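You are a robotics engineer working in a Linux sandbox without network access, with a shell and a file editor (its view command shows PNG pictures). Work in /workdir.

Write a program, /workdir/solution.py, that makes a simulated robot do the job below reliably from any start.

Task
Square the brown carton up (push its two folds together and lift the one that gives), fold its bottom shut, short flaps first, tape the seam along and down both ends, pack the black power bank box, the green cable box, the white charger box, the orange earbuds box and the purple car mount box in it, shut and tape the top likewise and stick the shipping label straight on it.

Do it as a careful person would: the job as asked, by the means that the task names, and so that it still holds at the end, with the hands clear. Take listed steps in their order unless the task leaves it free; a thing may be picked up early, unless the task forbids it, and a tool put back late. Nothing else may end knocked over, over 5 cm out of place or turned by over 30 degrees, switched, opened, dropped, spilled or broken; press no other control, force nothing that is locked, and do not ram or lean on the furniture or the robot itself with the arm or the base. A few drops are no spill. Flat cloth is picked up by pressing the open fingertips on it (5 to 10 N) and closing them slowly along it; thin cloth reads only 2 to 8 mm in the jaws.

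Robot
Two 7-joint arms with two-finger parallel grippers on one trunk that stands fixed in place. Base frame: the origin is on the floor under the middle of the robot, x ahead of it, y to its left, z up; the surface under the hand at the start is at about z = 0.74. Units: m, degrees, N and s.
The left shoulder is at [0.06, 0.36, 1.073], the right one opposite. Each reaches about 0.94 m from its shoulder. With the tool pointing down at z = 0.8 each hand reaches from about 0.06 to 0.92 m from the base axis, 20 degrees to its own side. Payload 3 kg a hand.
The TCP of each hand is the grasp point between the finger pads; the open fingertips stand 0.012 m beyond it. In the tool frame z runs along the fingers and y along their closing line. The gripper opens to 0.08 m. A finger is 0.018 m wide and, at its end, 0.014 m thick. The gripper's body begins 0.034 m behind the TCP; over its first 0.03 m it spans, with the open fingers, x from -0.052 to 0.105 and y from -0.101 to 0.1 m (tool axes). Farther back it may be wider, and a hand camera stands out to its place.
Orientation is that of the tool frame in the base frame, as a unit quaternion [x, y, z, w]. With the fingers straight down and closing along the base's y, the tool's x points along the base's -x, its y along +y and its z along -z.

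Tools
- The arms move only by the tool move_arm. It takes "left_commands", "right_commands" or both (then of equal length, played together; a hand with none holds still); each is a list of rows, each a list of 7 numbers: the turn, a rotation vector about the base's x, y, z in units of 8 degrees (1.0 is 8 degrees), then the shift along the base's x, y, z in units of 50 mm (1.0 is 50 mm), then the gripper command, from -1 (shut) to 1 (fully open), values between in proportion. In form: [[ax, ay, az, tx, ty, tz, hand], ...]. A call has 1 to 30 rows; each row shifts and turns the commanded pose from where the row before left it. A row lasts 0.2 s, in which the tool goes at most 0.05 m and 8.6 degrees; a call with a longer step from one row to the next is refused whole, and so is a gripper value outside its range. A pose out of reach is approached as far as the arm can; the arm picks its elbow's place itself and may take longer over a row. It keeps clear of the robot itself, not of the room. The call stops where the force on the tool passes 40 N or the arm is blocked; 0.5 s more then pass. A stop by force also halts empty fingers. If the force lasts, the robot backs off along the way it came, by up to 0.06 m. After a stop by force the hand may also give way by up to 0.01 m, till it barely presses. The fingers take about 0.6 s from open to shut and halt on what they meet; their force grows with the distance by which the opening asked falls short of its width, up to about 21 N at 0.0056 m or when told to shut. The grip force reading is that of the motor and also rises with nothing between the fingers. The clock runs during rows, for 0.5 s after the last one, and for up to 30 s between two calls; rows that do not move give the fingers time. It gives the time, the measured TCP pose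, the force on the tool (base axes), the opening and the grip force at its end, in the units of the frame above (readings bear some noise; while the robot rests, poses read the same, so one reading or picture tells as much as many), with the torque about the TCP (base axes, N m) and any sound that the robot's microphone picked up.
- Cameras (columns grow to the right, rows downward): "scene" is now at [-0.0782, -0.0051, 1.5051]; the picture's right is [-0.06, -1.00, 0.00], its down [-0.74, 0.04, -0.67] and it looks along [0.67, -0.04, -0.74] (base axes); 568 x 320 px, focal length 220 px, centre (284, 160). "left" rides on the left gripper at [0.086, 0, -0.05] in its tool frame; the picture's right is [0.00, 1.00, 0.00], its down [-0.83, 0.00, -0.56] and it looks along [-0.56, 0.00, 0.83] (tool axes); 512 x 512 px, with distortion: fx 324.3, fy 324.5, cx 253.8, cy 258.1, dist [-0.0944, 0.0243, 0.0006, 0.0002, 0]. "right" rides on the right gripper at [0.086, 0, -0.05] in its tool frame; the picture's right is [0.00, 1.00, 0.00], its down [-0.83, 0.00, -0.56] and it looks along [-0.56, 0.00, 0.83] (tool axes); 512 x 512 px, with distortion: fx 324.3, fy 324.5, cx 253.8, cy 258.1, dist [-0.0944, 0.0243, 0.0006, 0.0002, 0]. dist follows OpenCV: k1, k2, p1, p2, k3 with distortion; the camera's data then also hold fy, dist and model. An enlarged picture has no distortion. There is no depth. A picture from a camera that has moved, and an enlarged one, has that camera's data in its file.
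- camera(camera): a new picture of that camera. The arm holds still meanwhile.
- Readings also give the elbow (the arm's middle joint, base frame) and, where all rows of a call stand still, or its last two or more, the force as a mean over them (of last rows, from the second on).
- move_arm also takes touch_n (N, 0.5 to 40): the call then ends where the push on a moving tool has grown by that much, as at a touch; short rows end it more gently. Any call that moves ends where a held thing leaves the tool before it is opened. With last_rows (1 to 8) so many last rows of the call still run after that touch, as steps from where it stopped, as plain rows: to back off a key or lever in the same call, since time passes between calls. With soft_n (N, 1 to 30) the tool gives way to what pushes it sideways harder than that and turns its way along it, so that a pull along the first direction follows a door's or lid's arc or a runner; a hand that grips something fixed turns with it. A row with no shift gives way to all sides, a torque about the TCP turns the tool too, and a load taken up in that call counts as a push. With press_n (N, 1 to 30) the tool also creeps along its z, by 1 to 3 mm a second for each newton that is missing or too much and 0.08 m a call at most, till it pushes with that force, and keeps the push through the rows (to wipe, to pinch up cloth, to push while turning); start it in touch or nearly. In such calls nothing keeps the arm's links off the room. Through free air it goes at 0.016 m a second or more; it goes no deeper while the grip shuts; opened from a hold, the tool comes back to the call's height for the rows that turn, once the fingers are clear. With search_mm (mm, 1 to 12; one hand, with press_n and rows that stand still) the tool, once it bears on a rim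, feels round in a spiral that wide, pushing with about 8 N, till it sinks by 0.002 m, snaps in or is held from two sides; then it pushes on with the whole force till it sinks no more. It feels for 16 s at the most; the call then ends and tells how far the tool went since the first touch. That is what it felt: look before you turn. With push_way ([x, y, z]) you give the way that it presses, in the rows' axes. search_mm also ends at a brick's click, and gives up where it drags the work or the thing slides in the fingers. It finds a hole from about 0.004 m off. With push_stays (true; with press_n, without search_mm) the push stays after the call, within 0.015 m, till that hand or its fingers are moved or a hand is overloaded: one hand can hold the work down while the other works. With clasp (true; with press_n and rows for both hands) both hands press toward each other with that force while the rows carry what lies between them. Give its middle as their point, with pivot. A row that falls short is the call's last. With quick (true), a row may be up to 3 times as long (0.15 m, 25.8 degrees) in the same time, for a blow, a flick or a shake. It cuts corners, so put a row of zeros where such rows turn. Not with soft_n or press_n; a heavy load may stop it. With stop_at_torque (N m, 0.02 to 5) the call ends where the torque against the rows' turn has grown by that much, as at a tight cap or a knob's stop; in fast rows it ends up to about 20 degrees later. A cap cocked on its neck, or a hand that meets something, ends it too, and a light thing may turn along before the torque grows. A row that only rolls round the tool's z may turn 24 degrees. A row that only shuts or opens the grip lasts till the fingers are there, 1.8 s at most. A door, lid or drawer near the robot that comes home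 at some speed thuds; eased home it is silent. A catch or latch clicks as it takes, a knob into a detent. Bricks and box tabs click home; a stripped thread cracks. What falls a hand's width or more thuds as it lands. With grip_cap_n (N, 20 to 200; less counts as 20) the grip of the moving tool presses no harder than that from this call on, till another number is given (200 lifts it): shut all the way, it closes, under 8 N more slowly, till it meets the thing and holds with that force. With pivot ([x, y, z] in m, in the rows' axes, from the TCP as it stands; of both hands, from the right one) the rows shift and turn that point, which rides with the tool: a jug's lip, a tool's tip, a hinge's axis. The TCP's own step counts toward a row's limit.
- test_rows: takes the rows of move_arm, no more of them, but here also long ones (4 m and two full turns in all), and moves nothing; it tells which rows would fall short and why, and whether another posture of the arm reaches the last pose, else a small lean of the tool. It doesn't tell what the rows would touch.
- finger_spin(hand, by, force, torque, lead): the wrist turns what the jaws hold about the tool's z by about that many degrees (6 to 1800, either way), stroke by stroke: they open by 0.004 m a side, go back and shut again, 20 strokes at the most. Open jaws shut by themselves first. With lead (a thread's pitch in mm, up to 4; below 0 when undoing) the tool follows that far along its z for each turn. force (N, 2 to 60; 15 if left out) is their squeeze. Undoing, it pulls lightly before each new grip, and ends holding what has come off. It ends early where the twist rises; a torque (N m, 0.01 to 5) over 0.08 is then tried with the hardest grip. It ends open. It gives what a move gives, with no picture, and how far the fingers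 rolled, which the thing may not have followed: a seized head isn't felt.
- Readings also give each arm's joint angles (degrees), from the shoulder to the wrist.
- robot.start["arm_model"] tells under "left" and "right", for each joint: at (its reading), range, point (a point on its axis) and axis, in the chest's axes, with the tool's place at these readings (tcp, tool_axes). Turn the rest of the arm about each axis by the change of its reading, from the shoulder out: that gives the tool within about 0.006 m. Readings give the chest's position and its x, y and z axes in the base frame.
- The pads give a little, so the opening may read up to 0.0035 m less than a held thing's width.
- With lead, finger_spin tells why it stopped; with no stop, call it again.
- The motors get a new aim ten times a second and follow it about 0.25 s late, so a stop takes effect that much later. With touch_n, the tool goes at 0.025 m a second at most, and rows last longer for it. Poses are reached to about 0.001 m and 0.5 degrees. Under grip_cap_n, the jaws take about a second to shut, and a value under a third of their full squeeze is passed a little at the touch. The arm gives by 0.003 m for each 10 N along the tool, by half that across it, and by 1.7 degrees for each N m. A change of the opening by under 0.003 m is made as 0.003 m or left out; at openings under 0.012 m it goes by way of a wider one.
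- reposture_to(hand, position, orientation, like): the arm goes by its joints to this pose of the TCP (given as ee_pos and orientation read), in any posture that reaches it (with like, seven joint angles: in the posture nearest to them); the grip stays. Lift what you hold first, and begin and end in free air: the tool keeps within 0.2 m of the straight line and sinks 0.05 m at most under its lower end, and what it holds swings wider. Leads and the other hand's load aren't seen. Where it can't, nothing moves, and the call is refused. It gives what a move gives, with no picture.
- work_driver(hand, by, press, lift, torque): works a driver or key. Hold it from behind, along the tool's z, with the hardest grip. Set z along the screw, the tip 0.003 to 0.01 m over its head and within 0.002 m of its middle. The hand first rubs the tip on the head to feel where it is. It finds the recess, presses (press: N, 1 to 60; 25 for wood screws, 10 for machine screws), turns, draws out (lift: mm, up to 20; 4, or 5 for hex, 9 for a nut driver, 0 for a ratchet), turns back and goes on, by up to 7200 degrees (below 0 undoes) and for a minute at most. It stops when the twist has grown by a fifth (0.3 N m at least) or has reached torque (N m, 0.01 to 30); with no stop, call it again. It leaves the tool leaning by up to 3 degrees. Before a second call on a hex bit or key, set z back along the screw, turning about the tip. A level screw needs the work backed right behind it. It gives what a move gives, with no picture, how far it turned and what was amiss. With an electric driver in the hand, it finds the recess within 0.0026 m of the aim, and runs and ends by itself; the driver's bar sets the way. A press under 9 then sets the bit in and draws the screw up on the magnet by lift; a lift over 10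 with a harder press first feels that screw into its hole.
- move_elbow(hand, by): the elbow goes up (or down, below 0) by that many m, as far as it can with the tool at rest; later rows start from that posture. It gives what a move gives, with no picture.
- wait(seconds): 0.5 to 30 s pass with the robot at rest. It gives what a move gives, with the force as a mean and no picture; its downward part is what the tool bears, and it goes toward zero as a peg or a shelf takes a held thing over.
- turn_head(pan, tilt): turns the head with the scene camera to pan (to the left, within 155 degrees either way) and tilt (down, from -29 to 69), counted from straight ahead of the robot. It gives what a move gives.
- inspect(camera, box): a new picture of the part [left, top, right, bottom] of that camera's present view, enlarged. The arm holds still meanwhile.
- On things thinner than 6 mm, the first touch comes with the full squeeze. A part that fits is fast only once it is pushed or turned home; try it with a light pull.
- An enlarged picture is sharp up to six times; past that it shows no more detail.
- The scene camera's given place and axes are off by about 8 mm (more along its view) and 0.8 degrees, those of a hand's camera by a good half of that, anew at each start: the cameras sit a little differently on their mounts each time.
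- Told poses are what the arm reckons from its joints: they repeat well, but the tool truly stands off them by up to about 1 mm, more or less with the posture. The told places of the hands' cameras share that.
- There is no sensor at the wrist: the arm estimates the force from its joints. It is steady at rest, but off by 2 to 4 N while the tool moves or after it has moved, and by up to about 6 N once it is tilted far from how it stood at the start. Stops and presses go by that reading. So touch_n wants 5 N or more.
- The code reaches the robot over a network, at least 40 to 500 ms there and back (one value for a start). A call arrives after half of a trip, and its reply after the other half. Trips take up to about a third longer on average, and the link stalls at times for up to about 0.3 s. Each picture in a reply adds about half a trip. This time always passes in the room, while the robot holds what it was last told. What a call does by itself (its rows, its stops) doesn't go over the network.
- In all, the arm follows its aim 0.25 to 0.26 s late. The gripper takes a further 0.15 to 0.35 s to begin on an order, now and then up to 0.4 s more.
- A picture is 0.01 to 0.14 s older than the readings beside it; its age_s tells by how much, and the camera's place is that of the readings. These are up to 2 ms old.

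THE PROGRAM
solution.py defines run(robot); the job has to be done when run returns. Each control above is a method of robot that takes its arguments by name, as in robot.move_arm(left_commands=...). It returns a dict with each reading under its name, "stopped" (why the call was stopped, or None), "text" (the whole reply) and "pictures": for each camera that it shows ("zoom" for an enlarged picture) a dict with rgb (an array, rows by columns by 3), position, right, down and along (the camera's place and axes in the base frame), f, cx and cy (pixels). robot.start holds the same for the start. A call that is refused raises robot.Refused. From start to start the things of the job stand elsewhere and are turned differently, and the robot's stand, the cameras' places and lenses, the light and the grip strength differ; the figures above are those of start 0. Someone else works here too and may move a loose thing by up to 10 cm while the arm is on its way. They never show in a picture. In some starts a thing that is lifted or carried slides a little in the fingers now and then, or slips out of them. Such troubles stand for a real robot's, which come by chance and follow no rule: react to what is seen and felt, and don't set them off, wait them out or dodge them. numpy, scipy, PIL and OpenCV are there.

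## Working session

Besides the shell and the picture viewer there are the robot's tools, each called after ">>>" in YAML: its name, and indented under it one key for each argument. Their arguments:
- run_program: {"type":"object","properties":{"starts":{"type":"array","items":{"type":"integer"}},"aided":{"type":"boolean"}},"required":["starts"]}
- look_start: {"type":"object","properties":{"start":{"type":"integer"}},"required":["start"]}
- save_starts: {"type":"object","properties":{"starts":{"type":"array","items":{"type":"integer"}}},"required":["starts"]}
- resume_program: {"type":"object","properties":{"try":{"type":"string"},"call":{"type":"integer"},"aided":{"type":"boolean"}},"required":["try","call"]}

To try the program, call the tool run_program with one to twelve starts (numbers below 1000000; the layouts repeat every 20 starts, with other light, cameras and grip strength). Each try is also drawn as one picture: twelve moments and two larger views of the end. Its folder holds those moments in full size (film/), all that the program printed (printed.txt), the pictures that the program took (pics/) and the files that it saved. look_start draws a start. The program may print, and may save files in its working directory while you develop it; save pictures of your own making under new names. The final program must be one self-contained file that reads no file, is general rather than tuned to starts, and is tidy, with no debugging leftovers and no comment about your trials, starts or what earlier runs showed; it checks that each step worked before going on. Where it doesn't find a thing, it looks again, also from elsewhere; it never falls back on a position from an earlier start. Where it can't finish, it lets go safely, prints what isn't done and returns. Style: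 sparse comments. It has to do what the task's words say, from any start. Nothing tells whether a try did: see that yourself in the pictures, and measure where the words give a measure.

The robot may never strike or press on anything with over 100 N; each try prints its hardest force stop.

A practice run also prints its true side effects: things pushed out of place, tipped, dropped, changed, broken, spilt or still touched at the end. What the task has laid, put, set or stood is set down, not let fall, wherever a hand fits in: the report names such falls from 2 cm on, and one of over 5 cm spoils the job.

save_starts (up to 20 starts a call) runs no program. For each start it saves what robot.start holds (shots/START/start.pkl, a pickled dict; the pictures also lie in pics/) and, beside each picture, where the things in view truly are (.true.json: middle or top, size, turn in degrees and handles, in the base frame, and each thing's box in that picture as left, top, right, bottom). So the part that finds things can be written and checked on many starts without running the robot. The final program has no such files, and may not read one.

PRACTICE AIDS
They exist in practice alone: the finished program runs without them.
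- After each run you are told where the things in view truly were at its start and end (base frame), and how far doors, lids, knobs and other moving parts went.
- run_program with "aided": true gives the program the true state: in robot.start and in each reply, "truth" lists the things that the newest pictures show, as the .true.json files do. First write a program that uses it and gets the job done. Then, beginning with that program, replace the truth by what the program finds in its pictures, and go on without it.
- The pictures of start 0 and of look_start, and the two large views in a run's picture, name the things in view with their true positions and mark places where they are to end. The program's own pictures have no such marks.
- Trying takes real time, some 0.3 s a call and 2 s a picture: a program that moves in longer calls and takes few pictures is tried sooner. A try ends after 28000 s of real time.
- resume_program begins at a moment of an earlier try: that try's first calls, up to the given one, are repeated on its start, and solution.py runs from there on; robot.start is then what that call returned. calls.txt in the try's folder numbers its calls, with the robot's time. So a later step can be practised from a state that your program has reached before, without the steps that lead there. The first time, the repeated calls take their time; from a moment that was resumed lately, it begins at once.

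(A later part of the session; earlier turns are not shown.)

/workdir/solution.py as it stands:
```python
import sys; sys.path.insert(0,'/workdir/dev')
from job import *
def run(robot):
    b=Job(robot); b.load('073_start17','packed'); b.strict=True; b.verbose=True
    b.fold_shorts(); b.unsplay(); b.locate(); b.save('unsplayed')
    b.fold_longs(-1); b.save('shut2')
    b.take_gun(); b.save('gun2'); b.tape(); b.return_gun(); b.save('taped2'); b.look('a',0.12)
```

```bash
cd /workdir; ls; ls dev; wc -l dev/*.py solution.py
```

```text
dev
pics
runs
shots
solution.py
start0
tmp
__pycache__
base0.py
core.py
job.py
job_old.py
mont.py
vis0.py
   28 dev/base0.py
  235 dev/core.py
  371 dev/job.py
  106 dev/job_old.py
   19 dev/mont.py
   23 dev/vis0.py
    7 solution.py
  789 total
```

```bash
cd /workdir; cat dev/core.py
```

```text
import pickle, time
import numpy as np
from scipy.spatial.transform import Rotation
from PIL import Image

TABLE = 0.74
HANDS = ('left', 'right')
X, Y, Z = np.eye(3)

def unit(v):
    v = np.asarray(v, float)
    return v / np.linalg.norm(v)

def turn(axis, degrees):
    return Rotation.from_rotvec(unit(axis) * np.radians(degrees)).as_matrix()

def rotvec(R):
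    return Rotation.from_matrix(R).as_rotvec(degrees=True)

def pose(p=(0, 0, 0), R=np.eye(3)):
    T = np.eye(4)
    T[:3, :3], T[:3, 3] = R, p
    return T

def aim(z, x):
    """Tool axes with the fingers along z and the camera's side toward x."""
    z = unit(z)
    x = unit(np.asarray(x, float) - z * np.dot(x, z))
    return np.column_stack([x, np.cross(z, x), z])

def at(T, p):
    return np.asarray(p, float) @ T[:3, :3].T + T[:3, 3]

def shifted(T, d):
    return pose(T[:3, 3] + d, T[:3, :3])

def about(point, axis, degrees):
    R = turn(axis, degrees)
    return pose(point - R @ point, R)

sind, cosd = (lambda a: np.sin(np.radians(a))), (lambda a: np.cos(np.radians(a)))
inv = np.linalg.inv
DOWN = aim(-Z, -X)

class Stuck(Exception):
    pass

class Arm:
    REST = np.array([0, 15, 15, 120, 20, 65, -45.])
    WEIGHT = np.array([1, 0.3, 1.5, 0.2, 0.35, 0.5, 0.1])

    def __init__(self, model, chest):
        self.zero, self.range = np.array(model['at']), np.array(model['range'])
        self.points = at(chest, model['point'])
        self.axes = [chest[:3, :3] @ unit(a) for a in model['axis']]
        self.tool = chest @ pose(model['tcp'], Rotation.from_matrix(np.array(model['tool_axes']).T).as_matrix())

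    def chain(self, q):
        T, points, axes = np.eye(4), [], []
        for p, a, d in zip(self.points, self.axes, q - self.zero):
            points.append(at(T, p))
            axes.append(T[:3, :3] @ a)
            T = T @ about(p, a, d)
        return T @ self.tool, np.array(points), np.array(axes)

    def solve(self, goal, seed, steps=60):
        q = np.array(seed, float)
        for _ in range(steps):
            T, points, axes = self.chain(q)
            miss = np.r_[goal[:3, 3] - T[:3, 3], 0.2 * np.radians(rotvec(goal[:3, :3] @ T[:3, :3].T))]
            J = np.vstack([np.cross(axes, T[:3, 3] - points).T, 0.2 * axes.T])
            free = np.linalg.svd(J)[2][-1]
            step = J.T @ np.linalg.solve(J @ J.T + 2e-4 * np.eye(6), miss)
            step += 0.5 * free * (free @ (self.WEIGHT * np.radians(self.REST - q)))
            q = np.clip(q + np.degrees(step) * min(1, 0.4 / np.abs(step).max()), self.range[:, 0] + 3, self.range[:, 1] - 3)
            if np.abs(step).max() < 2e-3:
                break
        return q, np.linalg.norm(miss)

    def posture(self, goal):
        tries = [self.solve(goal, [0, 20, 20, 120, bend, 65, roll]) for bend in (10, 70) for roll in (-150, -45, 60)]
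        return min(tries, key=lambda t: 1e7 * max(t[1] - 0.002, 0) + self.WEIGHT @ (t[0] - self.REST) ** 2)

class Rig:
    def __init__(self, robot):
        self.robot, self.now = robot, robot.start
        self.cmd = {h: self.tcp(h) for h in HANDS}
        self.opening = {h: 0.08 for h in HANDS}
        self.calls = 0
        self.truth = {}
        self.verbose = True
        self.model()
        self.note(robot.start)

    def model(self):
        s = self.robot.start
        if 'arm_model' not in s:
            s = pickle.load(open('/workdir/shots/0/start.pkl', 'rb'))
        chest = pose(s['chest position'], np.array(s['chest axes']).T)
        self.arms = {h: Arm(s['arm_model'][h], chest) for h in HANDS}

    def swing(self, h, goal, over=None):
        """Poses up to a height, across while the wrist turns as its joints would, and down to the goal."""
        arm, begin = self.arms[h], self.cmd[h]
        q0 = np.array(self.now[h + '_joint angles'])
        q1, miss = arm.posture(goal)
        if miss > 0.01:
            raise Stuck(f'a pose is out of the {h} arm\'s reach')
        a, b = begin[:3, 3].copy(), goal[:3, 3].copy()
        a[2], b[2] = max(a[2], over or 0), max(b[2], over or 0)
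        way = [pose(a + t * (b - a), arm.chain(q0 + t * (q1 - q0))[0][:3, :3]) for t in np.arange(1, 6) / 6]
        return [pose(a, begin[:3, :3])] + way + [pose(b, goal[:3, :3]), goal]

    def go(self, left=None, right=None, over=None, **opts):
        return self.move(*[None if T is None else self.swing(h, T, over) for h, T in zip(HANDS, (left, right))], **opts)

    def note(self, r):
        for t in r.get('truth') or []:
            self.truth[t['name']] = dict(t, call=self.calls)

    def call(self, name, **kw):
        r = getattr(self.robot, name)(**kw)
        self.calls += 1
        if 'left_ee_pos' in r:
            self.now = r
        self.note(r)
        return r

    def tcp(self, h):
        return pose(self.now[h + '_ee_pos'], Rotation.from_quat(self.now[h + '_orientation']).as_matrix())

    def force(self, h):
        return np.array(self.now[h + '_contact_force'])

    def gap(self, h):
        return self.now[h + '_finger_gap']

    def move(self, left=None, right=None, speed=0.22, spin=38, grip=None, rest=0, tag='', **opts):
        ways = {h: (w if isinstance(w, list) else [w]) for h, w in zip(HANDS, (left, right)) if w is not None}
        self.opening.update(grip or {})
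        for h in grip or {}:
            ways.setdefault(h, [self.cmd[h]])
        count = max(map(len, ways.values()))
        rows, ends = {h: [] for h in ways}, {h: [] for h in ways}
        last = {h: self.cmd[h] for h in ways}
        for i in range(count):
            goal = {h: w[min(i, len(w) - 1)] for h, w in ways.items()}
            step = {h: (goal[h][:3, 3] - last[h][:3, 3], rotvec(goal[h][:3, :3] @ last[h][:3, :3].T)) for h in ways}
            n = max(int(np.ceil(max(np.linalg.norm(d) / speed, np.linalg.norm(w) / spin, 0.01) / 0.2 - 1e-6)) for d, w in step.values())
            for h, (d, w) in step.items():
                rows[h] += [[*(w / n / 8), *(d / n / 0.05), self.opening[h] / 0.04 - 1]] * n
            last = goal
        for h in ways:
            rows[h] += [[0.0] * 6 + [self.opening[h] / 0.04 - 1]] * rest
        total = len(next(iter(rows.values())))
        for k in range(0, total, 30):
            r = self.call('move_arm', **{h + '_commands': [[float(v) for v in row] for row in rows[h][k:k + 30]] for h in ways}, **opts)
            short = [k for k in r if 'out of reach' in k]
            if r['stopped'] or short:
                break
        for h in ways:
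            self.cmd[h] = self.tcp(h) if r['stopped'] or short or 'press_n' in opts else last[h]
        if self.verbose:
            o = f"#{self.calls} t{r['time']:.0f} {tag}"
            for h in ways:
                T = self.tcp(h)
                e = np.round((T[:3, 3] - last[h][:3, 3]) * 1000).astype(int)
                o += f" | {h[0]} {np.round(T[:3, 3], 3).tolist()} e{e.tolist()} {np.linalg.norm(rotvec(T[:3, :3] @ last[h][:3, :3].T)):.0f}d F{self.force(h).tolist()} g{self.gap(h) * 1000:.1f}/{self.now[h + '_grasp_force']:.0f}"
            extra = {k: str(v)[:90] for k, v in r.items() if not k.startswith(('left_', 'right_', 'chest', 'head', 'left joints', 'right joints', 'stopped in', 'stops so')) and k not in ('time', 'text', 'pictures', 'truth') and v}
            print(o, extra or '')
        if short:
            self.joints()
            raise Stuck(r[short[0]])
        if r['stopped'] and 'touch_n' not in opts and self.strict:
            self.joints()
            raise Stuck(r['stopped'])
        return r['stopped']

    strict = True

    def grip(self, rest=0, **openings):
        return self.move(grip=openings, rest=rest)

    def sync(self):
        self.call('wait', seconds=0.5)
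        self.cmd = {h: self.tcp(h) for h in HANDS}

    def joints(self):
        print('   joints', *[np.round(self.now[h + '_joint angles']).astype(int).tolist() for h in HANDS])

    def shot(self, cam, name=None, box=None):
        r = self.call('camera', camera=cam) if box is None else self.call('inspect', camera=cam, box=[int(b) for b in box])
        p = list(r['pictures'].values())[0]
        if name:
            Image.fromarray(p['rgb']).save(name + '.png')
        return p

    def lookpose(self, cam, target, down):
        cam = np.array(cam, float); a = unit(np.array(target) - cam)
        dn = unit(np.array(down, float) - a * (np.dot(down, a))); r = np.cross(dn, a)
        R = np.array([r, dn, a]).T @ np.array([[0, 1, 0], [-.827, 0, -.562], [-.562, 0, .827]])
        R = Rotation.from_matrix(R).as_matrix()
        return pose(cam - R @ [0.086, 0, -0.05], R)

    def peek(self, name, centre, half=0.25):
        from vis0 import project
        cam = self.robot.start['pictures'].get('scene') if not hasattr(self, 'scene') else self.scene
        self.scene = {k: v for k, v in cam.items() if k != 'rgb'}
        c = project(cam, centre); s = half * cam['f'] / np.linalg.norm(centre - cam['position'])
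        return self.shot('scene', name, [max(0, c[0] - s * 1.775), max(0, c[1] - s), min(568, c[0] + s * 1.775), min(320, c[1] + s)])

    def carton(self):
        o = ''
        for n, t in self.truth.items():
            if n.startswith('brown') and t['call'] == self.calls:
                s = ''.join(w[0] for w in n.split()[2:]) if 'back' not in n else 'B' + ''.join(w[0] for w in n.split()[3:])
                o += f" {s}={t['now']:.0f}" if 'now' in t else f" [{s} {t.get('centre', t.get('top'))} y{t.get('yaw')} t{t.get('tilt')}]"
        print('   carton', o)

    def save(self, name):
        pickle.dump({k: v for k, v in self.__dict__.items() if k not in ('robot', 'arms')}, open(f'ck_{name}.pkl', 'wb'))
        print(f'== checkpoint {name} call {self.calls}')

    def load(self, run, name):
        self.__dict__.update(pickle.load(open(f'/workdir/runs/{run}/ck_{name}.pkl', 'rb')))

def true_gun(b):
    t = b.truth['red tape gun']; T = b.tcp('right')
    c, h = np.array(t['centre']), np.array(t['handles'][0])
    v = T[:3, 1] * b.__dict__.get('vsign', 1)
    u = unit(c - h - 0.0164 * v); v = unit(v - u * (u @ v))
    G = pose(c, np.column_stack([u, v, np.cross(u, v)]))
    g = inv(G) @ T
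    print('   grasp in gun', np.round(g[:3, 3], 4), 'droop', round(np.degrees(np.arcsin(g[0, 2])), 1), 'twist', round(np.degrees(np.arcsin(g[0, 1])), 1), 'roller', np.round(at(G, [0.1415, -0.0505, 0]), 3), t['tilt'], t['call'] == b.calls)
    return g
```

```bash
cd /workdir; cat dev/job.py; cat solution.py
```

```text
from core import *
from vis0 import project

ROLLER = np.array([0.1415, -0.0505, 0])
HALF = np.array([0.1138, 0.0787])
SKEW = -10

def yaw_of(T):
    return np.degrees(np.arctan2(T[1, 0], T[0, 0]))

def flat(x, y, z, yaw):
    return pose([x, y, z], turn(Z, yaw))

def between(A, B, t):
    return pose(A[:3, 3] + t * (B[:3, 3] - A[:3, 3]), Rotation.from_rotvec(t * rotvec(B[:3, :3] @ A[:3, :3].T), degrees=True).as_matrix() @ A[:3, :3])

# name: width, length, height, roll at the release, height of what it is laid on
BOXES = {'black power bank box': (0.056, 0.1, 0.028, 22, 0), 'green cable box': (0.042, 0.1, 0.024, -18, 0.008),
         'white charger box': (0.052, 0.07, 0.034, 0, -0.003), 'orange earbuds box': (0.052, 0.052, 0.03, 22, 0.03),
         'purple car mount box': (0.05, 0.062, 0.034, 0, 0.03)}
PITCH = 27

class Job(Rig):
    held = np.array([-0.033, -0.0165, 0.0065])
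    droop = 21.5

    def sounds(self):
        return str(self.now.get('heard') or '')

    def look(self, name=None, half=0.2):
        self.peek(name, self.K[:3, 3], half)
        self.carton()

    def locate(self, z=None):
        self.look()
        t = self.truth['brown carton inside']
        if t['call'] != self.calls:
            for cam in HANDS:
                self.shot(cam); t = self.truth['brown carton inside']
                if t['call'] == self.calls: break
        old = self.K
        self.K = flat(*t['top'][:2], z or old[2, 3], (t['yaw'] + 90) % 180 - 90)
        print('   moved', np.round((inv(old) @ self.K)[:2, 3], 4), round(yaw_of(self.K) - yaw_of(old), 1), t['call'] == self.calls)

    def local(self, T, d):
        return shifted(T, self.K[:3, :3] @ d)

    def push(self, h):
        return self.K[:3, :3].T @ np.array(self.now.get(h + '_mean force', self.now[h + '_contact_force']))

    def pairs(self, make, *way, **opts):
        return self.move(*[[make(s, *w) for w in way] for s in (1, -1)], tag=str([w for w in way[-1] if np.ndim(w) == 0]), **opts)

    def survey(self):
        self.move(pose([0.34, 0.25, 1.15], DOWN), pose([0.34, -0.25, 1.15], DOWN))
        self.shot('left'); self.shot('right')
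        t = self.truth
        self.edge = 0.28 + 0.05 * round((t['black power bank box']['centre'][0] - 0.39) / 0.05)
        self.side = 0.05 * round((t['black power bank box']['centre'][1] - 0.25) / 0.05)
        self.G = flat(*t['red tape gun']['centre'], t['red tape gun']['yaw'])
        self.C = flat(*t['brown carton']['centre'][:2], TABLE, t['brown carton']['yaw'] + 90)
        self.lane = np.clip(0, self.side - 0.08, self.side - 0.02)
        print('edge', self.edge, 'side', self.side)

    def centre_blank(self):
        def press(s, C, z): return C @ pose([0, -0.075 + s * 0.12, z + 0.0235 - 0.0015 * s], aim(-Z, s * Y))
        C, goal = self.C, flat(self.edge + 0.13, self.side + 0.045, TABLE, 0)
        self.go(*[press(s, C, 0.05) for s in (1, -1)], over=0.95, grip=dict(left=0.04, right=0.04))
        self.pairs(press, (C, 0.008), speed=0.1)
        self.pairs(press, (C, -0.003), speed=0.03, rest=2)
        self.pairs(press, *[(between(C, goal, t), -0.003) for t in (0.25, 0.5, 0.75, 1)], speed=0.06, rest=1)
        self.pairs(press, (goal, 0.07))
        self.K = goal; self.look()
        t = self.truth['brown carton']
        self.C = flat(*t['centre'][:2], TABLE, t['yaw'] + 90)
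        print('   off', np.round((inv(goal) @ self.C)[:2, 3], 4), t['yaw'] + 90, t['call'] == self.calls)

    def open_blank(self):
        C = self.C
        def folds(s, opened, rolled, slid=0, out=0, up=0):
            crease = np.array([-0.01, -0.108 + 0.127 * slid, 0])
            if s > 0:
                p, tilt, deep = [0, 0.218 * cosd(rolled), 0.218 * sind(rolled) + 0.004], max(0, opened - rolled - 37), 0.0095
            else:
                p, deep = [0, -0.149 * cosd(opened - rolled), 0.149 * sind(opened - rolled) + 0.003], 0.011
                tilt = np.interp(opened, [10, 30], [-6, 0]) + max(0, rolled - 35)
                deep = np.interp(opened, [14, 45], [0.0115, 0.006])
            return C @ pose(crease + p + [0, s * out, up], turn(X, -s * tilt) @ aim(-Z, s * Y)) @ pose([0.009, 0, -deep])
        self.pairs(folds, (0, 0, 0, 0.008, 0.07), (0, 0, 0, 0.008, 0.02), speed=0.15)
        self.pairs(folds, (0, 0, 0, 0.008), (0, 0, 0, -0.001), speed=0.03, rest=1)
        self.pairs(folds, (8, 8, 0, -0.001), (14, 11, 0, -0.001), (22, 13, 0, -0.001), speed=0.04, rest=2)
        self.pairs(folds, (30, 15), (38, 17), (45, 19), (53, 22), (60, 24), speed=0.06, rest=2)
        self.look()
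        self.pairs(folds, (70, 27), (80, 30), (90, 34), (98, 38, 0.1), (106, 43, 0.2), (114, 48, 0.3), (122, 53, 0.4), (130, 57, 0.5), (134, 60, 0.5), speed=0.07, rest=20)
        self.pairs(folds, (125, 63, 0.6), (115, 67, 0.7), (105, 71, 0.85), (96, 74, 1), (88, 76, 1), speed=0.07, rest=1)
        self.move(shifted(self.cmd['left'], 0.05 * Y), shifted(self.cmd['right'], -0.03 * Y), speed=0.04)
        self.move([shifted(self.cmd['left'], [0, 0.04, 0.02])], [shifted(self.cmd['right'], [0, -0.01, 0.14])])
        self.K = C @ pose([0, -0.061, HALF[0]])
        self.look()

    def clasp(self, s, frame, grasp, out):
        """A hand whose fingertips meet a long wall; grasp is (x, z, roll) in the frame."""
        x, z, roll, pitch = grasp
        return frame @ pose([x, s * (HALF[1] + out), z], turn(Y, roll) @ turn(X, s * pitch) @ aim(-s * Y, Z)) @ pose(-0.012 * Z)

    def tumble(self, begin, end, grasp, reach, lift):
        """Clasps the carton and turns it a quarter round its short axis, top away from the robot."""
        self.pairs(self.clasp, (begin, grasp, 0.005), speed=0.06)
        self.pairs(self.clasp, (begin, grasp, -0.005), speed=0.02, rest=2)
        def way(t):
            T = between(begin, end, t)
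            T[2, 3] = TABLE + reach[0] * cosd(90 * t) + reach[1] * sind(90 * t) + lift
            return T @ pose(R=turn(Y, 90 * t))
        self.pairs(self.clasp, *[(way(t), grasp, -0.005) for t in np.linspace(0, 1, 13)], speed=0.1, rest=1); self.joints()
        final = end @ pose(R=turn(Y, 90))
        self.pairs(self.clasp, (final, grasp, -0.005), speed=0.03, rest=2)
        self.pairs(self.clasp, (final, grasp, 0.035), speed=0.04)

    def stand_up(self):
        begin, grasp = self.K, (-0.005, 0.045, -90, 0)
        near = [self.clasp(1, begin, grasp, 0.11), self.clasp(-1, begin, grasp, 0.03)]
        self.move(*[[shifted(T, 0.05 * Z), T] for T in near], grip=dict(left=0.06, right=0.06)); self.joints()
        end = flat(self.edge + 0.12, self.lane, TABLE + 0.127, SKEW)
        self.tumble(begin, end, grasp, (0.114, 0.127), 0.015)
        self.K = end @ pose([0, 0, 0.05])
        self.locate()

    def end_hand(self, s, x, z):
        return self.K @ pose([-s * x, 0, z + 0.012], aim(-Z, s * Y))

    def fold_shorts(self):
        self.go(*[self.end_hand(s, 0.142, 0.096) for s in (1, -1)], over=self.K[2, 3] + 0.143, grip=dict(left=0, right=0)); self.joints()
        self.pairs(self.end_hand, (0.142, 0.058), (0.131, 0.058), speed=0.1)
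        for g in (0.03, 0.055, 0.08):
            self.grip(left=g, right=g)
        self.pairs(self.end_hand, (0.118, 0.046), (0.108, 0.031), (0.108, 0.011), (0.118, 0.001), (0.127, -0.004), (0.127, -0.018), speed=0.06, rest=12); self.look()
        self.pairs(self.end_hand, (0.127, 0.1))
        self.move(*[self.local(self.cmd[h], [0, s * 0.17, 0.02]) for h, s in zip(HANDS, (1, -1))])
        self.locate()

    def fold_longs(self, rest=0):
        def tips(z): return self.K @ pose([0, 0.04, z + 0.012], aim(-Z, Y))
        def right(a, lift=0, r=0.0725):
            off, tilt = (np.interp(a, [0, 35, 50, 60, 70, 80, 90], v) for v in ([0, 0, 0.002, 0.0036, 0.006, 0.007, 0.003], [12, 34, 38, 42, 45, 48, 50]))
            p = [0.085, r * sind(a) - off * cosd(a) - 0.077, r * cosd(a) + off * sind(a) + lift]
            return self.K @ pose(p, aim([0, sind(tilt), -cosd(tilt)], -Y)) @ pose(-0.012 * Z)
        def left(a, lift=0):
            r = np.interp(a, [50, 90], [0.0725, 0.077])
            return self.K @ pose([-0.07, 0.077 - r * sind(a), r * cosd(a) + 0.012 + lift], DOWN)
        self.move([self.local(tips(0.12), 0.13 * Y), tips(0.1)], [self.local(right(rest, 0.05), -0.1 * Y), right(rest, 0.03)], grip=dict(right=0))
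        self.move([tips(0.04), tips(-0.007)], speed=0.08, rest=2)
        self.move(None, [right(a) for a in np.linspace(rest, 35, 9)], speed=0.04, rest=1)
        self.move([tips(0.01), self.local(tips(0.1), [-0.04, 0.003, 0]), self.local(tips(0.1), [-0.06, 0.12, 0.01])])
        self.move(None, [right(a) for a in range(40, 91, 5)] + [right(90, r=0.066)], speed=0.05, rest=1); self.joints()
        self.go(self.local(left(rest, 0.03), 0.1 * Y), grip=dict(left=0))
        self.move(left(rest, 0.03))
        self.locate()
        self.move([left(a) for a in np.linspace(rest, 84, 13)] + [left(90, -0.003)], speed=0.045, rest=1)
        self.move(grip=dict(left=0.02), rest=3)
        self.move(None, [self.local(self.cmd['right'], d) for d in ([0, -0.02, 0.03], [0.0, -0.15, 0.09])], speed=0.15)
        self.locate()

    def in_hand(self, droop=None):
        return pose(self.held, turn(Y, -(self.droop if droop is None else droop)) @ DOWN)

    def gun(self, x, z, lean, twist=0, yaw=0, frame=None, droop=None):
        R = turn(Z, yaw) @ np.column_stack([-Z, X, -Y]) @ turn(Z, -lean)
        return (self.K if frame is None else frame) @ pose([x, 0, z], R) @ pose(-ROLLER) @ about(self.held, Z, -twist) @ self.in_hand(droop)

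    def roll(self, *way, speed=0.03, spin=20, say=True):
        self.verbose = False
        self.move(right=[self.gun(*w) for w in way], speed=speed, spin=spin, rest=3)
        self.verbose = True
        F, heard = self.push('right'), self.sounds()
        o = f"#{self.calls} {np.round(way[-1], 4).tolist()} F{np.round(F, 1).tolist()} M{self.now['right_moment'][1]} g{self.gap('right') * 1000:.1f} {heard} {self.now['stopped'] or ''}{self.now.get('hardest press of base, trunk or arm so far', '')}"
        if say:
            self.shot('right'); t = self.truth['red tape gun']; T = self.tcp('right')
            c, h = np.array(t['centre']), np.array(t['handles'][0]); v = T[:3, 1]
            u = unit(c - h - 0.0164 * v); v = unit(v - u * (u @ v)); G = pose(c, np.column_stack([u, v, np.cross(u, v)])); g = inv(G) @ T
            o += f" true {np.round(at(inv(self.K) @ G, ROLLER), 4).tolist()} tw{np.degrees(np.arcsin(g[0, 1])):.1f} dr{np.degrees(np.arcsin(g[0, 2])):.1f} u{g[0, 3]:.4f}"
        print(o)
        return heard

    def see_gun(self):
        self.shot('right'); g = true_gun(self)
        self.held, self.droop = g[:3, 3], np.degrees(np.arcsin(g[0, 2]))

    def take_gun(self):
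        G = self.G
        self.held, self.droop = np.array([-0.033, -0.0165, 0.006]), -9
        level = G @ self.in_hand()
        grasp = G @ pose(self.held, turn(X, -10) @ self.in_hand()[:3, :3])
        self.go(right=shifted(grasp, 0.1 * Z), over=self.K[2, 3] + 0.1, grip=dict(right=0.055))
        self.move(right=grasp, speed=0.1)
        self.grip(right=0, rest=5)
        self.move(right=shifted(level, 0.1 * Z), speed=0.06, rest=1)
        self.move(right=shifted(level, 0.24 * Z))
        spot = flat(np.clip(G[0, 3], 0.52, 0.6), G[1, 3] - 0.02, TABLE, -45)
        def stand(z, droop): return self.gun(0, 0, -10, frame=spot @ pose(z * Z, turn(X, -22)), droop=droop)
        self.go(right=stand(0.08, 0)); self.joints()
        self.see_gun()
        if self.droop > -6:
            self.move(right=stand(0.03, self.droop), speed=0.1)
            self.move(right=stand(0.017, self.droop), speed=0.03, rest=2)
            self.move(right=stand(0.017, -12), spin=25, rest=2)
            self.move(right=stand(0.04, -12), speed=0.05, rest=1)
            self.see_gun(); self.joints()
        self.move(right=stand(self.K[2, 3] - TABLE + 0.06, self.droop))
        self.move(right=self.gun(0.16, 0.05, 15)); self.joints()

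    def lean_on(self, T, force):
        """Brings the left hand down at T until it presses with about that force."""
        self.move(shifted(T, 0.003 * Z), speed=0.06, rest=3)
        for _ in range(4):
            lack = force - self.push('left')[2]
            if abs(lack) < 3:
                break
            self.move(shifted(self.cmd['left'], -np.clip(lack / 3000, -0.005, 0.005) * Z), speed=0.03, rest=3)

    def track(self, *marks, speed=0.035, say=True):
        """Leads the roller through marks (x, z, normal, lean, twist, clear, yaw); x, z is a point on the carton."""
        marks = [np.r_[m, [0] * (7 - len(m))] for m in marks]
        way = []
        for a, b in zip([self.mark] + marks, marks):
            n = int(max(abs(b - a)[2] / 15, abs(b - a)[3] / 5)) + 1
            for x, z, normal, lean, twist, clear, yaw in np.linspace(a, b, n + 1)[1:]:
                way.append((x + (0.01 + clear) * sind(normal), z + (0.01 + clear) * cosd(normal), lean, twist, yaw))
        self.mark = marks[-1]
        return self.roll(*way, speed=speed, spin=26, say=say)

    def side_press(self, z):
        return self.K @ pose([0, 0.06, z + 0.005], aim([0, -sind(25), -cosd(25)], Y)) @ pose(-0.012 * Z)

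    def tape(self):
        end, top = HALF[0], 0.0025
        self.roll((0.15, 0.02, 45), (0.14, -0.054, 45), speed=0.1, spin=35, say=False); self.joints()
        self.mark = np.array([end, -0.054, 90, 45, 0, 0.016, 0])
        self.track((end, -0.054, 90, 45, 1), say=False)
        for k, twist in enumerate(np.arange(3, 10)):
            if 'rip' in self.track((end, -0.054 + 0.002 * (k % 2), 90, 45, twist, 0, 2.5 * (-1) ** k), speed=0.02): break
        self.track((end, -0.045, 90, 45, twist + 0.3), (end, -0.015, 90, 40, twist + 1))
        self.track((end, top, 90, 25, twist + 1.5))
        self.track((end, top, 45, -18, twist + 2))
        self.track((end, top, 0, -20, twist + 1, -0.001))
        self.track((0.05, top, 0, -12, 2, -0.001))
        self.track((0.058, top, 0, 0, 0, 0.012))
        self.save('top')
        self.tape2()

    def tape2(self):
        self.move(shifted(self.cmd['left'], 0.012 * Z), grip=dict(left=0.06), rest=2)
        self.cmd['left'] = self.K @ pose([-0.07, 0, 0.024], DOWN)
        self.cmd['left'] = self.tcp('left')
        self.lean_on(self.K @ pose([-0.07, 0, 0.012], DOWN), 12)
        goal = flat(min(0.62, self.edge + 0.275), min(0.07, self.side + 0.07), self.K[2, 3], 0)
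        way = [between(self.K, goal, t) @ inv(self.K) for t in (0.33, 0.67, 1)]
        self.move(*[[T @ self.cmd[h] for T in way] for h in HANDS], speed=0.06, rest=2)
        self.K = goal
        self.move([shifted(self.cmd['left'], 0.04 * Z), self.local(self.cmd['left'], [0, 0.13, 0.04])])
        self.go(self.local(self.side_press(0.04), [-0.03, 0.07, 0]), grip=dict(left=0.07))
        self.locate()
        self.move(self.side_press(0.02))
        self.lean_on(self.side_press(0), 14)
        self.save('side')
        self.tape3()

    def tape3(self):
        end, top = HALF[0], 0.0025
        self.track((0.066, top, 0, 15, 0, 0.01), (0.066, top, 0, 15, -2), (0.02, top, 0, 22, -2.5))
        self.track((-0.095, top, 0, 25, -3))
        self.track((-end, top, 0, 22, -3.2), (-end, top, -45, 8, -4), (-end, top, -90, -8, -4.5))
        self.track((-end, -0.005, -90, -22, -5), (-end, -0.012, -90, -38, -5.5))
        self.track((-end, -0.022, -90, -60, -6.5), (-end, -0.032, -90, -66, -7.2)); self.joints()
        self.track((-end, -0.06, -90, -62, -8)); self.joints()
        self.save('down')
        for lean in (-52, -47, -43, -39, -35):
            if 'snap' in self.track((-end, -0.06, -90, lean, -8)): break
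        self.joints()
        self.roll((-0.15, -0.055, -40), (-0.15, 0.04, -35), speed=0.1)
        self.move([self.side_press(0.04), self.local(self.side_press(0.12), 0.1 * Y)])

    def return_gun(self):
        G = shifted(self.G, 0.02 * Y)
        self.move(right=self.local(self.cmd['right'], [0.1, -0.15, 0.03]))
        spot = G @ self.in_hand(3)
        self.go(right=shifted(spot, 0.12 * Z), over=self.K[2, 3] + 0.13)
        self.move(right=shifted(spot, 0.07 * Z), speed=0.1)
        self.move(right=spot, speed=0.04, rest=3)
        self.grip(right=0.05, rest=3)
        self.move(right=shifted(spot, 0.12 * Z), speed=0.1)
        self.shot('right'); t = self.truth['red tape gun']; print('gun', t['centre'], t['yaw'], t['tilt'])
        self.G = flat(*t['centre'], t['yaw'])

    def flip(self):
        begin, grasp = self.K @ pose([0, 0, -0.05]), (-0.06, 0.008, -20, 0)
        near = [self.clasp(s, begin, grasp, 0.05) for s in (1, -1)]
        self.go(*near, over=1.0, grip=dict(left=0.06, right=0.06)); self.joints()
        middle = flat(self.edge + 0.2, self.lane, TABLE + HALF[0], 0)
        self.tumble(begin, middle, grasp, (0.127, HALF[0]), 0.012)
        self.K = middle; self.look('f1')
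        grasp = (-0.06, 0.05, -90, 8)
        self.pairs(self.clasp, *[(middle, (-0.06 * t, 0.06 - 0.01 * t, 70 - 160 * t, 8 * t), 0.035) for t in np.linspace(0, 1, 5)]); self.joints()
        end = flat(self.edge + 0.105, self.lane, TABLE + 0.0525, SKEW)
        self.tumble(middle, end, grasp, (HALF[0], 0.0525), 0.012)
        self.move(*[self.local(self.cmd[h], [0, s * 0.03, 0.15]) for h, s in zip(HANDS, (1, -1))])
        self.K = end @ pose([0, 0, 0.0505])
        self.locate(); self.look('f2')

    def inner_hand(self, s, a, lift=0):
        r, tilt = 0.062, np.interp(a, [0, 40], [10, 0])
        p = [0, s * (0.068 + r * sind(a) - 0.002 * cosd(a)), r * cosd(a) + 0.002 * sind(a) + lift]
        return self.K @ pose(p, turn(X, -s * tilt) @ aim(-Z, s * Y)) @ pose(-0.012 * Z)

    def splay(self):
        self.go(*[self.inner_hand(s, -7, 0.045) for s in (1, -1)], over=0.98, grip=dict(left=0.06, right=0.06)); self.joints()
        self.pairs(self.inner_hand, (-7,), speed=0.1)
        self.pairs(self.inner_hand, *[(a,) for a in range(0, 71, 10)], speed=0.05, rest=5)
        self.pairs(self.inner_hand, (35, 0.01), (30, 0.07), speed=0.1)
        self.move(None, self.local(self.cmd['right'], [0, -0.2, 0.08]))
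        self.locate()

    def in_carton(self, roll, z, x=0):
        return self.K @ pose([0.064 * sind(roll) + x, 0.018, z - 0.095], turn(Y, -roll) @ turn(X, PITCH) @ aim(-Z, Y))

    def pack(self):
        for name, (width, _, height, roll, level) in BOXES.items():
            t = self.truth[name]
            B = flat(*t['centre'][:2], t['foot_top_z'][1] + 0.002, t['yaw'] + 90)
            far = 1 if B[0, 3] > 0.6 else -1
            grasp = B @ pose(R=turn(Y, -far * PITCH) @ aim(-Z, far * X))
            self.go(shifted(grasp, 0.07 * Z), over=0.985, grip=dict(left=0.08))
            self.move(grasp, speed=0.1)
            self.grip(left=0, rest=2)
            self.move(shifted(grasp, 0.03 * Z), speed=0.08)
            self.go(self.in_carton(0, 0.23), over=0.985)
            z = level + 0.002 + (height + 0.002) * cosd(roll) + width / 2 * abs(sind(roll))
            self.move([self.in_carton(0, z + 0.04)], speed=0.12)
            self.move([self.in_carton(roll * k, z + 0.04 - 0.03 * k) for k in (0.33, 0.67, 1)] + [self.in_carton(roll, z)], speed=0.05, spin=25, rest=1)
            self.grip(left=0.08 if roll else width + 0.012, rest=1)
            if roll:
                top, back = max(level, 0.0) + height, -np.sign(roll) * 10
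                self.move([self.in_carton(roll * k, top + 0.033) for k in (1, 0.5, 0)], speed=0.06, spin=25)
                self.grip(left=0)
                self.shot('left', name.split()[0] + '_in'); print('   ', self.where(name))
                low = level + 0.028 if level > 0.02 else 0.027
                self.move([self.in_carton(back, top + 0.025), self.in_carton(back, low), self.in_carton(0, low)], speed=0.05)
                for g in (0.022, 0.044, 0.066):
                    self.grip(left=g)
            self.move(self.in_carton(0, 0.23), grip=dict(left=0.05) if roll else None, speed=0.15)
            self.shot('left', name.split()[0] + '_out'); print('   ', self.where(name))
            self.locate()

    def outer_hand(self, s, y, z):
        return self.K @ pose([0, s * y, z], turn(X, -s * np.interp(y, [0.05, 0.075], [12, 0])) @ aim(-Z, s * Y)) @ pose(-0.012 * Z)

    def unsplay(self):
        self.go(*[self.outer_hand(s, 0.15, 0.1) for s in (1, -1)], over=0.98, grip=dict(left=0.06, right=0.06)); self.joints()
        self.pairs(self.outer_hand, (0.15, 0.048), (0.135, 0.048), speed=0.1)
        self.pairs(self.outer_hand, (0.088, 0.05), (0.079, 0.05), speed=0.04, rest=5); self.look()
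        self.pairs(self.outer_hand, (0.12, 0.05), (0.13, 0.12), speed=0.1)

    def where(self, name):
        t = self.truth[name]
        return name, np.round(at(inv(self.K), t['centre']) + 0.095 * Z, 3).tolist(), round(t['yaw'] - yaw_of(self.K)), t['tilt'], t['call'] == self.calls

    def views(self, name):
        K = self.K
        self.look(name + '_near', 0.11); K = self.K
        self.go(self.lookpose(at(K, [0.16, 0.17, 0.16]), at(K, [0.06, 0, -0.03]), -Z), over=K[2, 3] + 0.16)
        p = self.shot('left'); c = project(p, at(K, [0.1, 0, -0.02]))
        self.shot('left', name + '_far', [c[0] - 110, c[1] - 110, c[0] + 110, c[1] + 110])
import sys; sys.path.insert(0,'/workdir/dev')
from job import *
def run(robot):
    b=Job(robot); b.load('073_start17','packed'); b.strict=True; b.verbose=True
    b.fold_shorts(); b.unsplay(); b.locate(); b.save('unsplayed')
    b.fold_longs(-1); b.save('shut2')
    b.take_gun(); b.save('gun2'); b.tape(); b.return_gun(); b.save('taped2'); b.look('a',0.12)
```

```bash
cd /workdir; python - <<'E'
import re
s=open('dev/job.py').read()
s=s.replace("(0.118, 0.046), (0.108, 0.031), (0.108, 0.011), (0.118, 0.001), (0.127, -0.004)","(0.121, 0.044), (0.116, 0.029), (0.116, 0.009), (0.12, 0.001), (0.127, -0.004)")
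open('dev/job.py','w').write(s)
E
```

```text
(no output)
```

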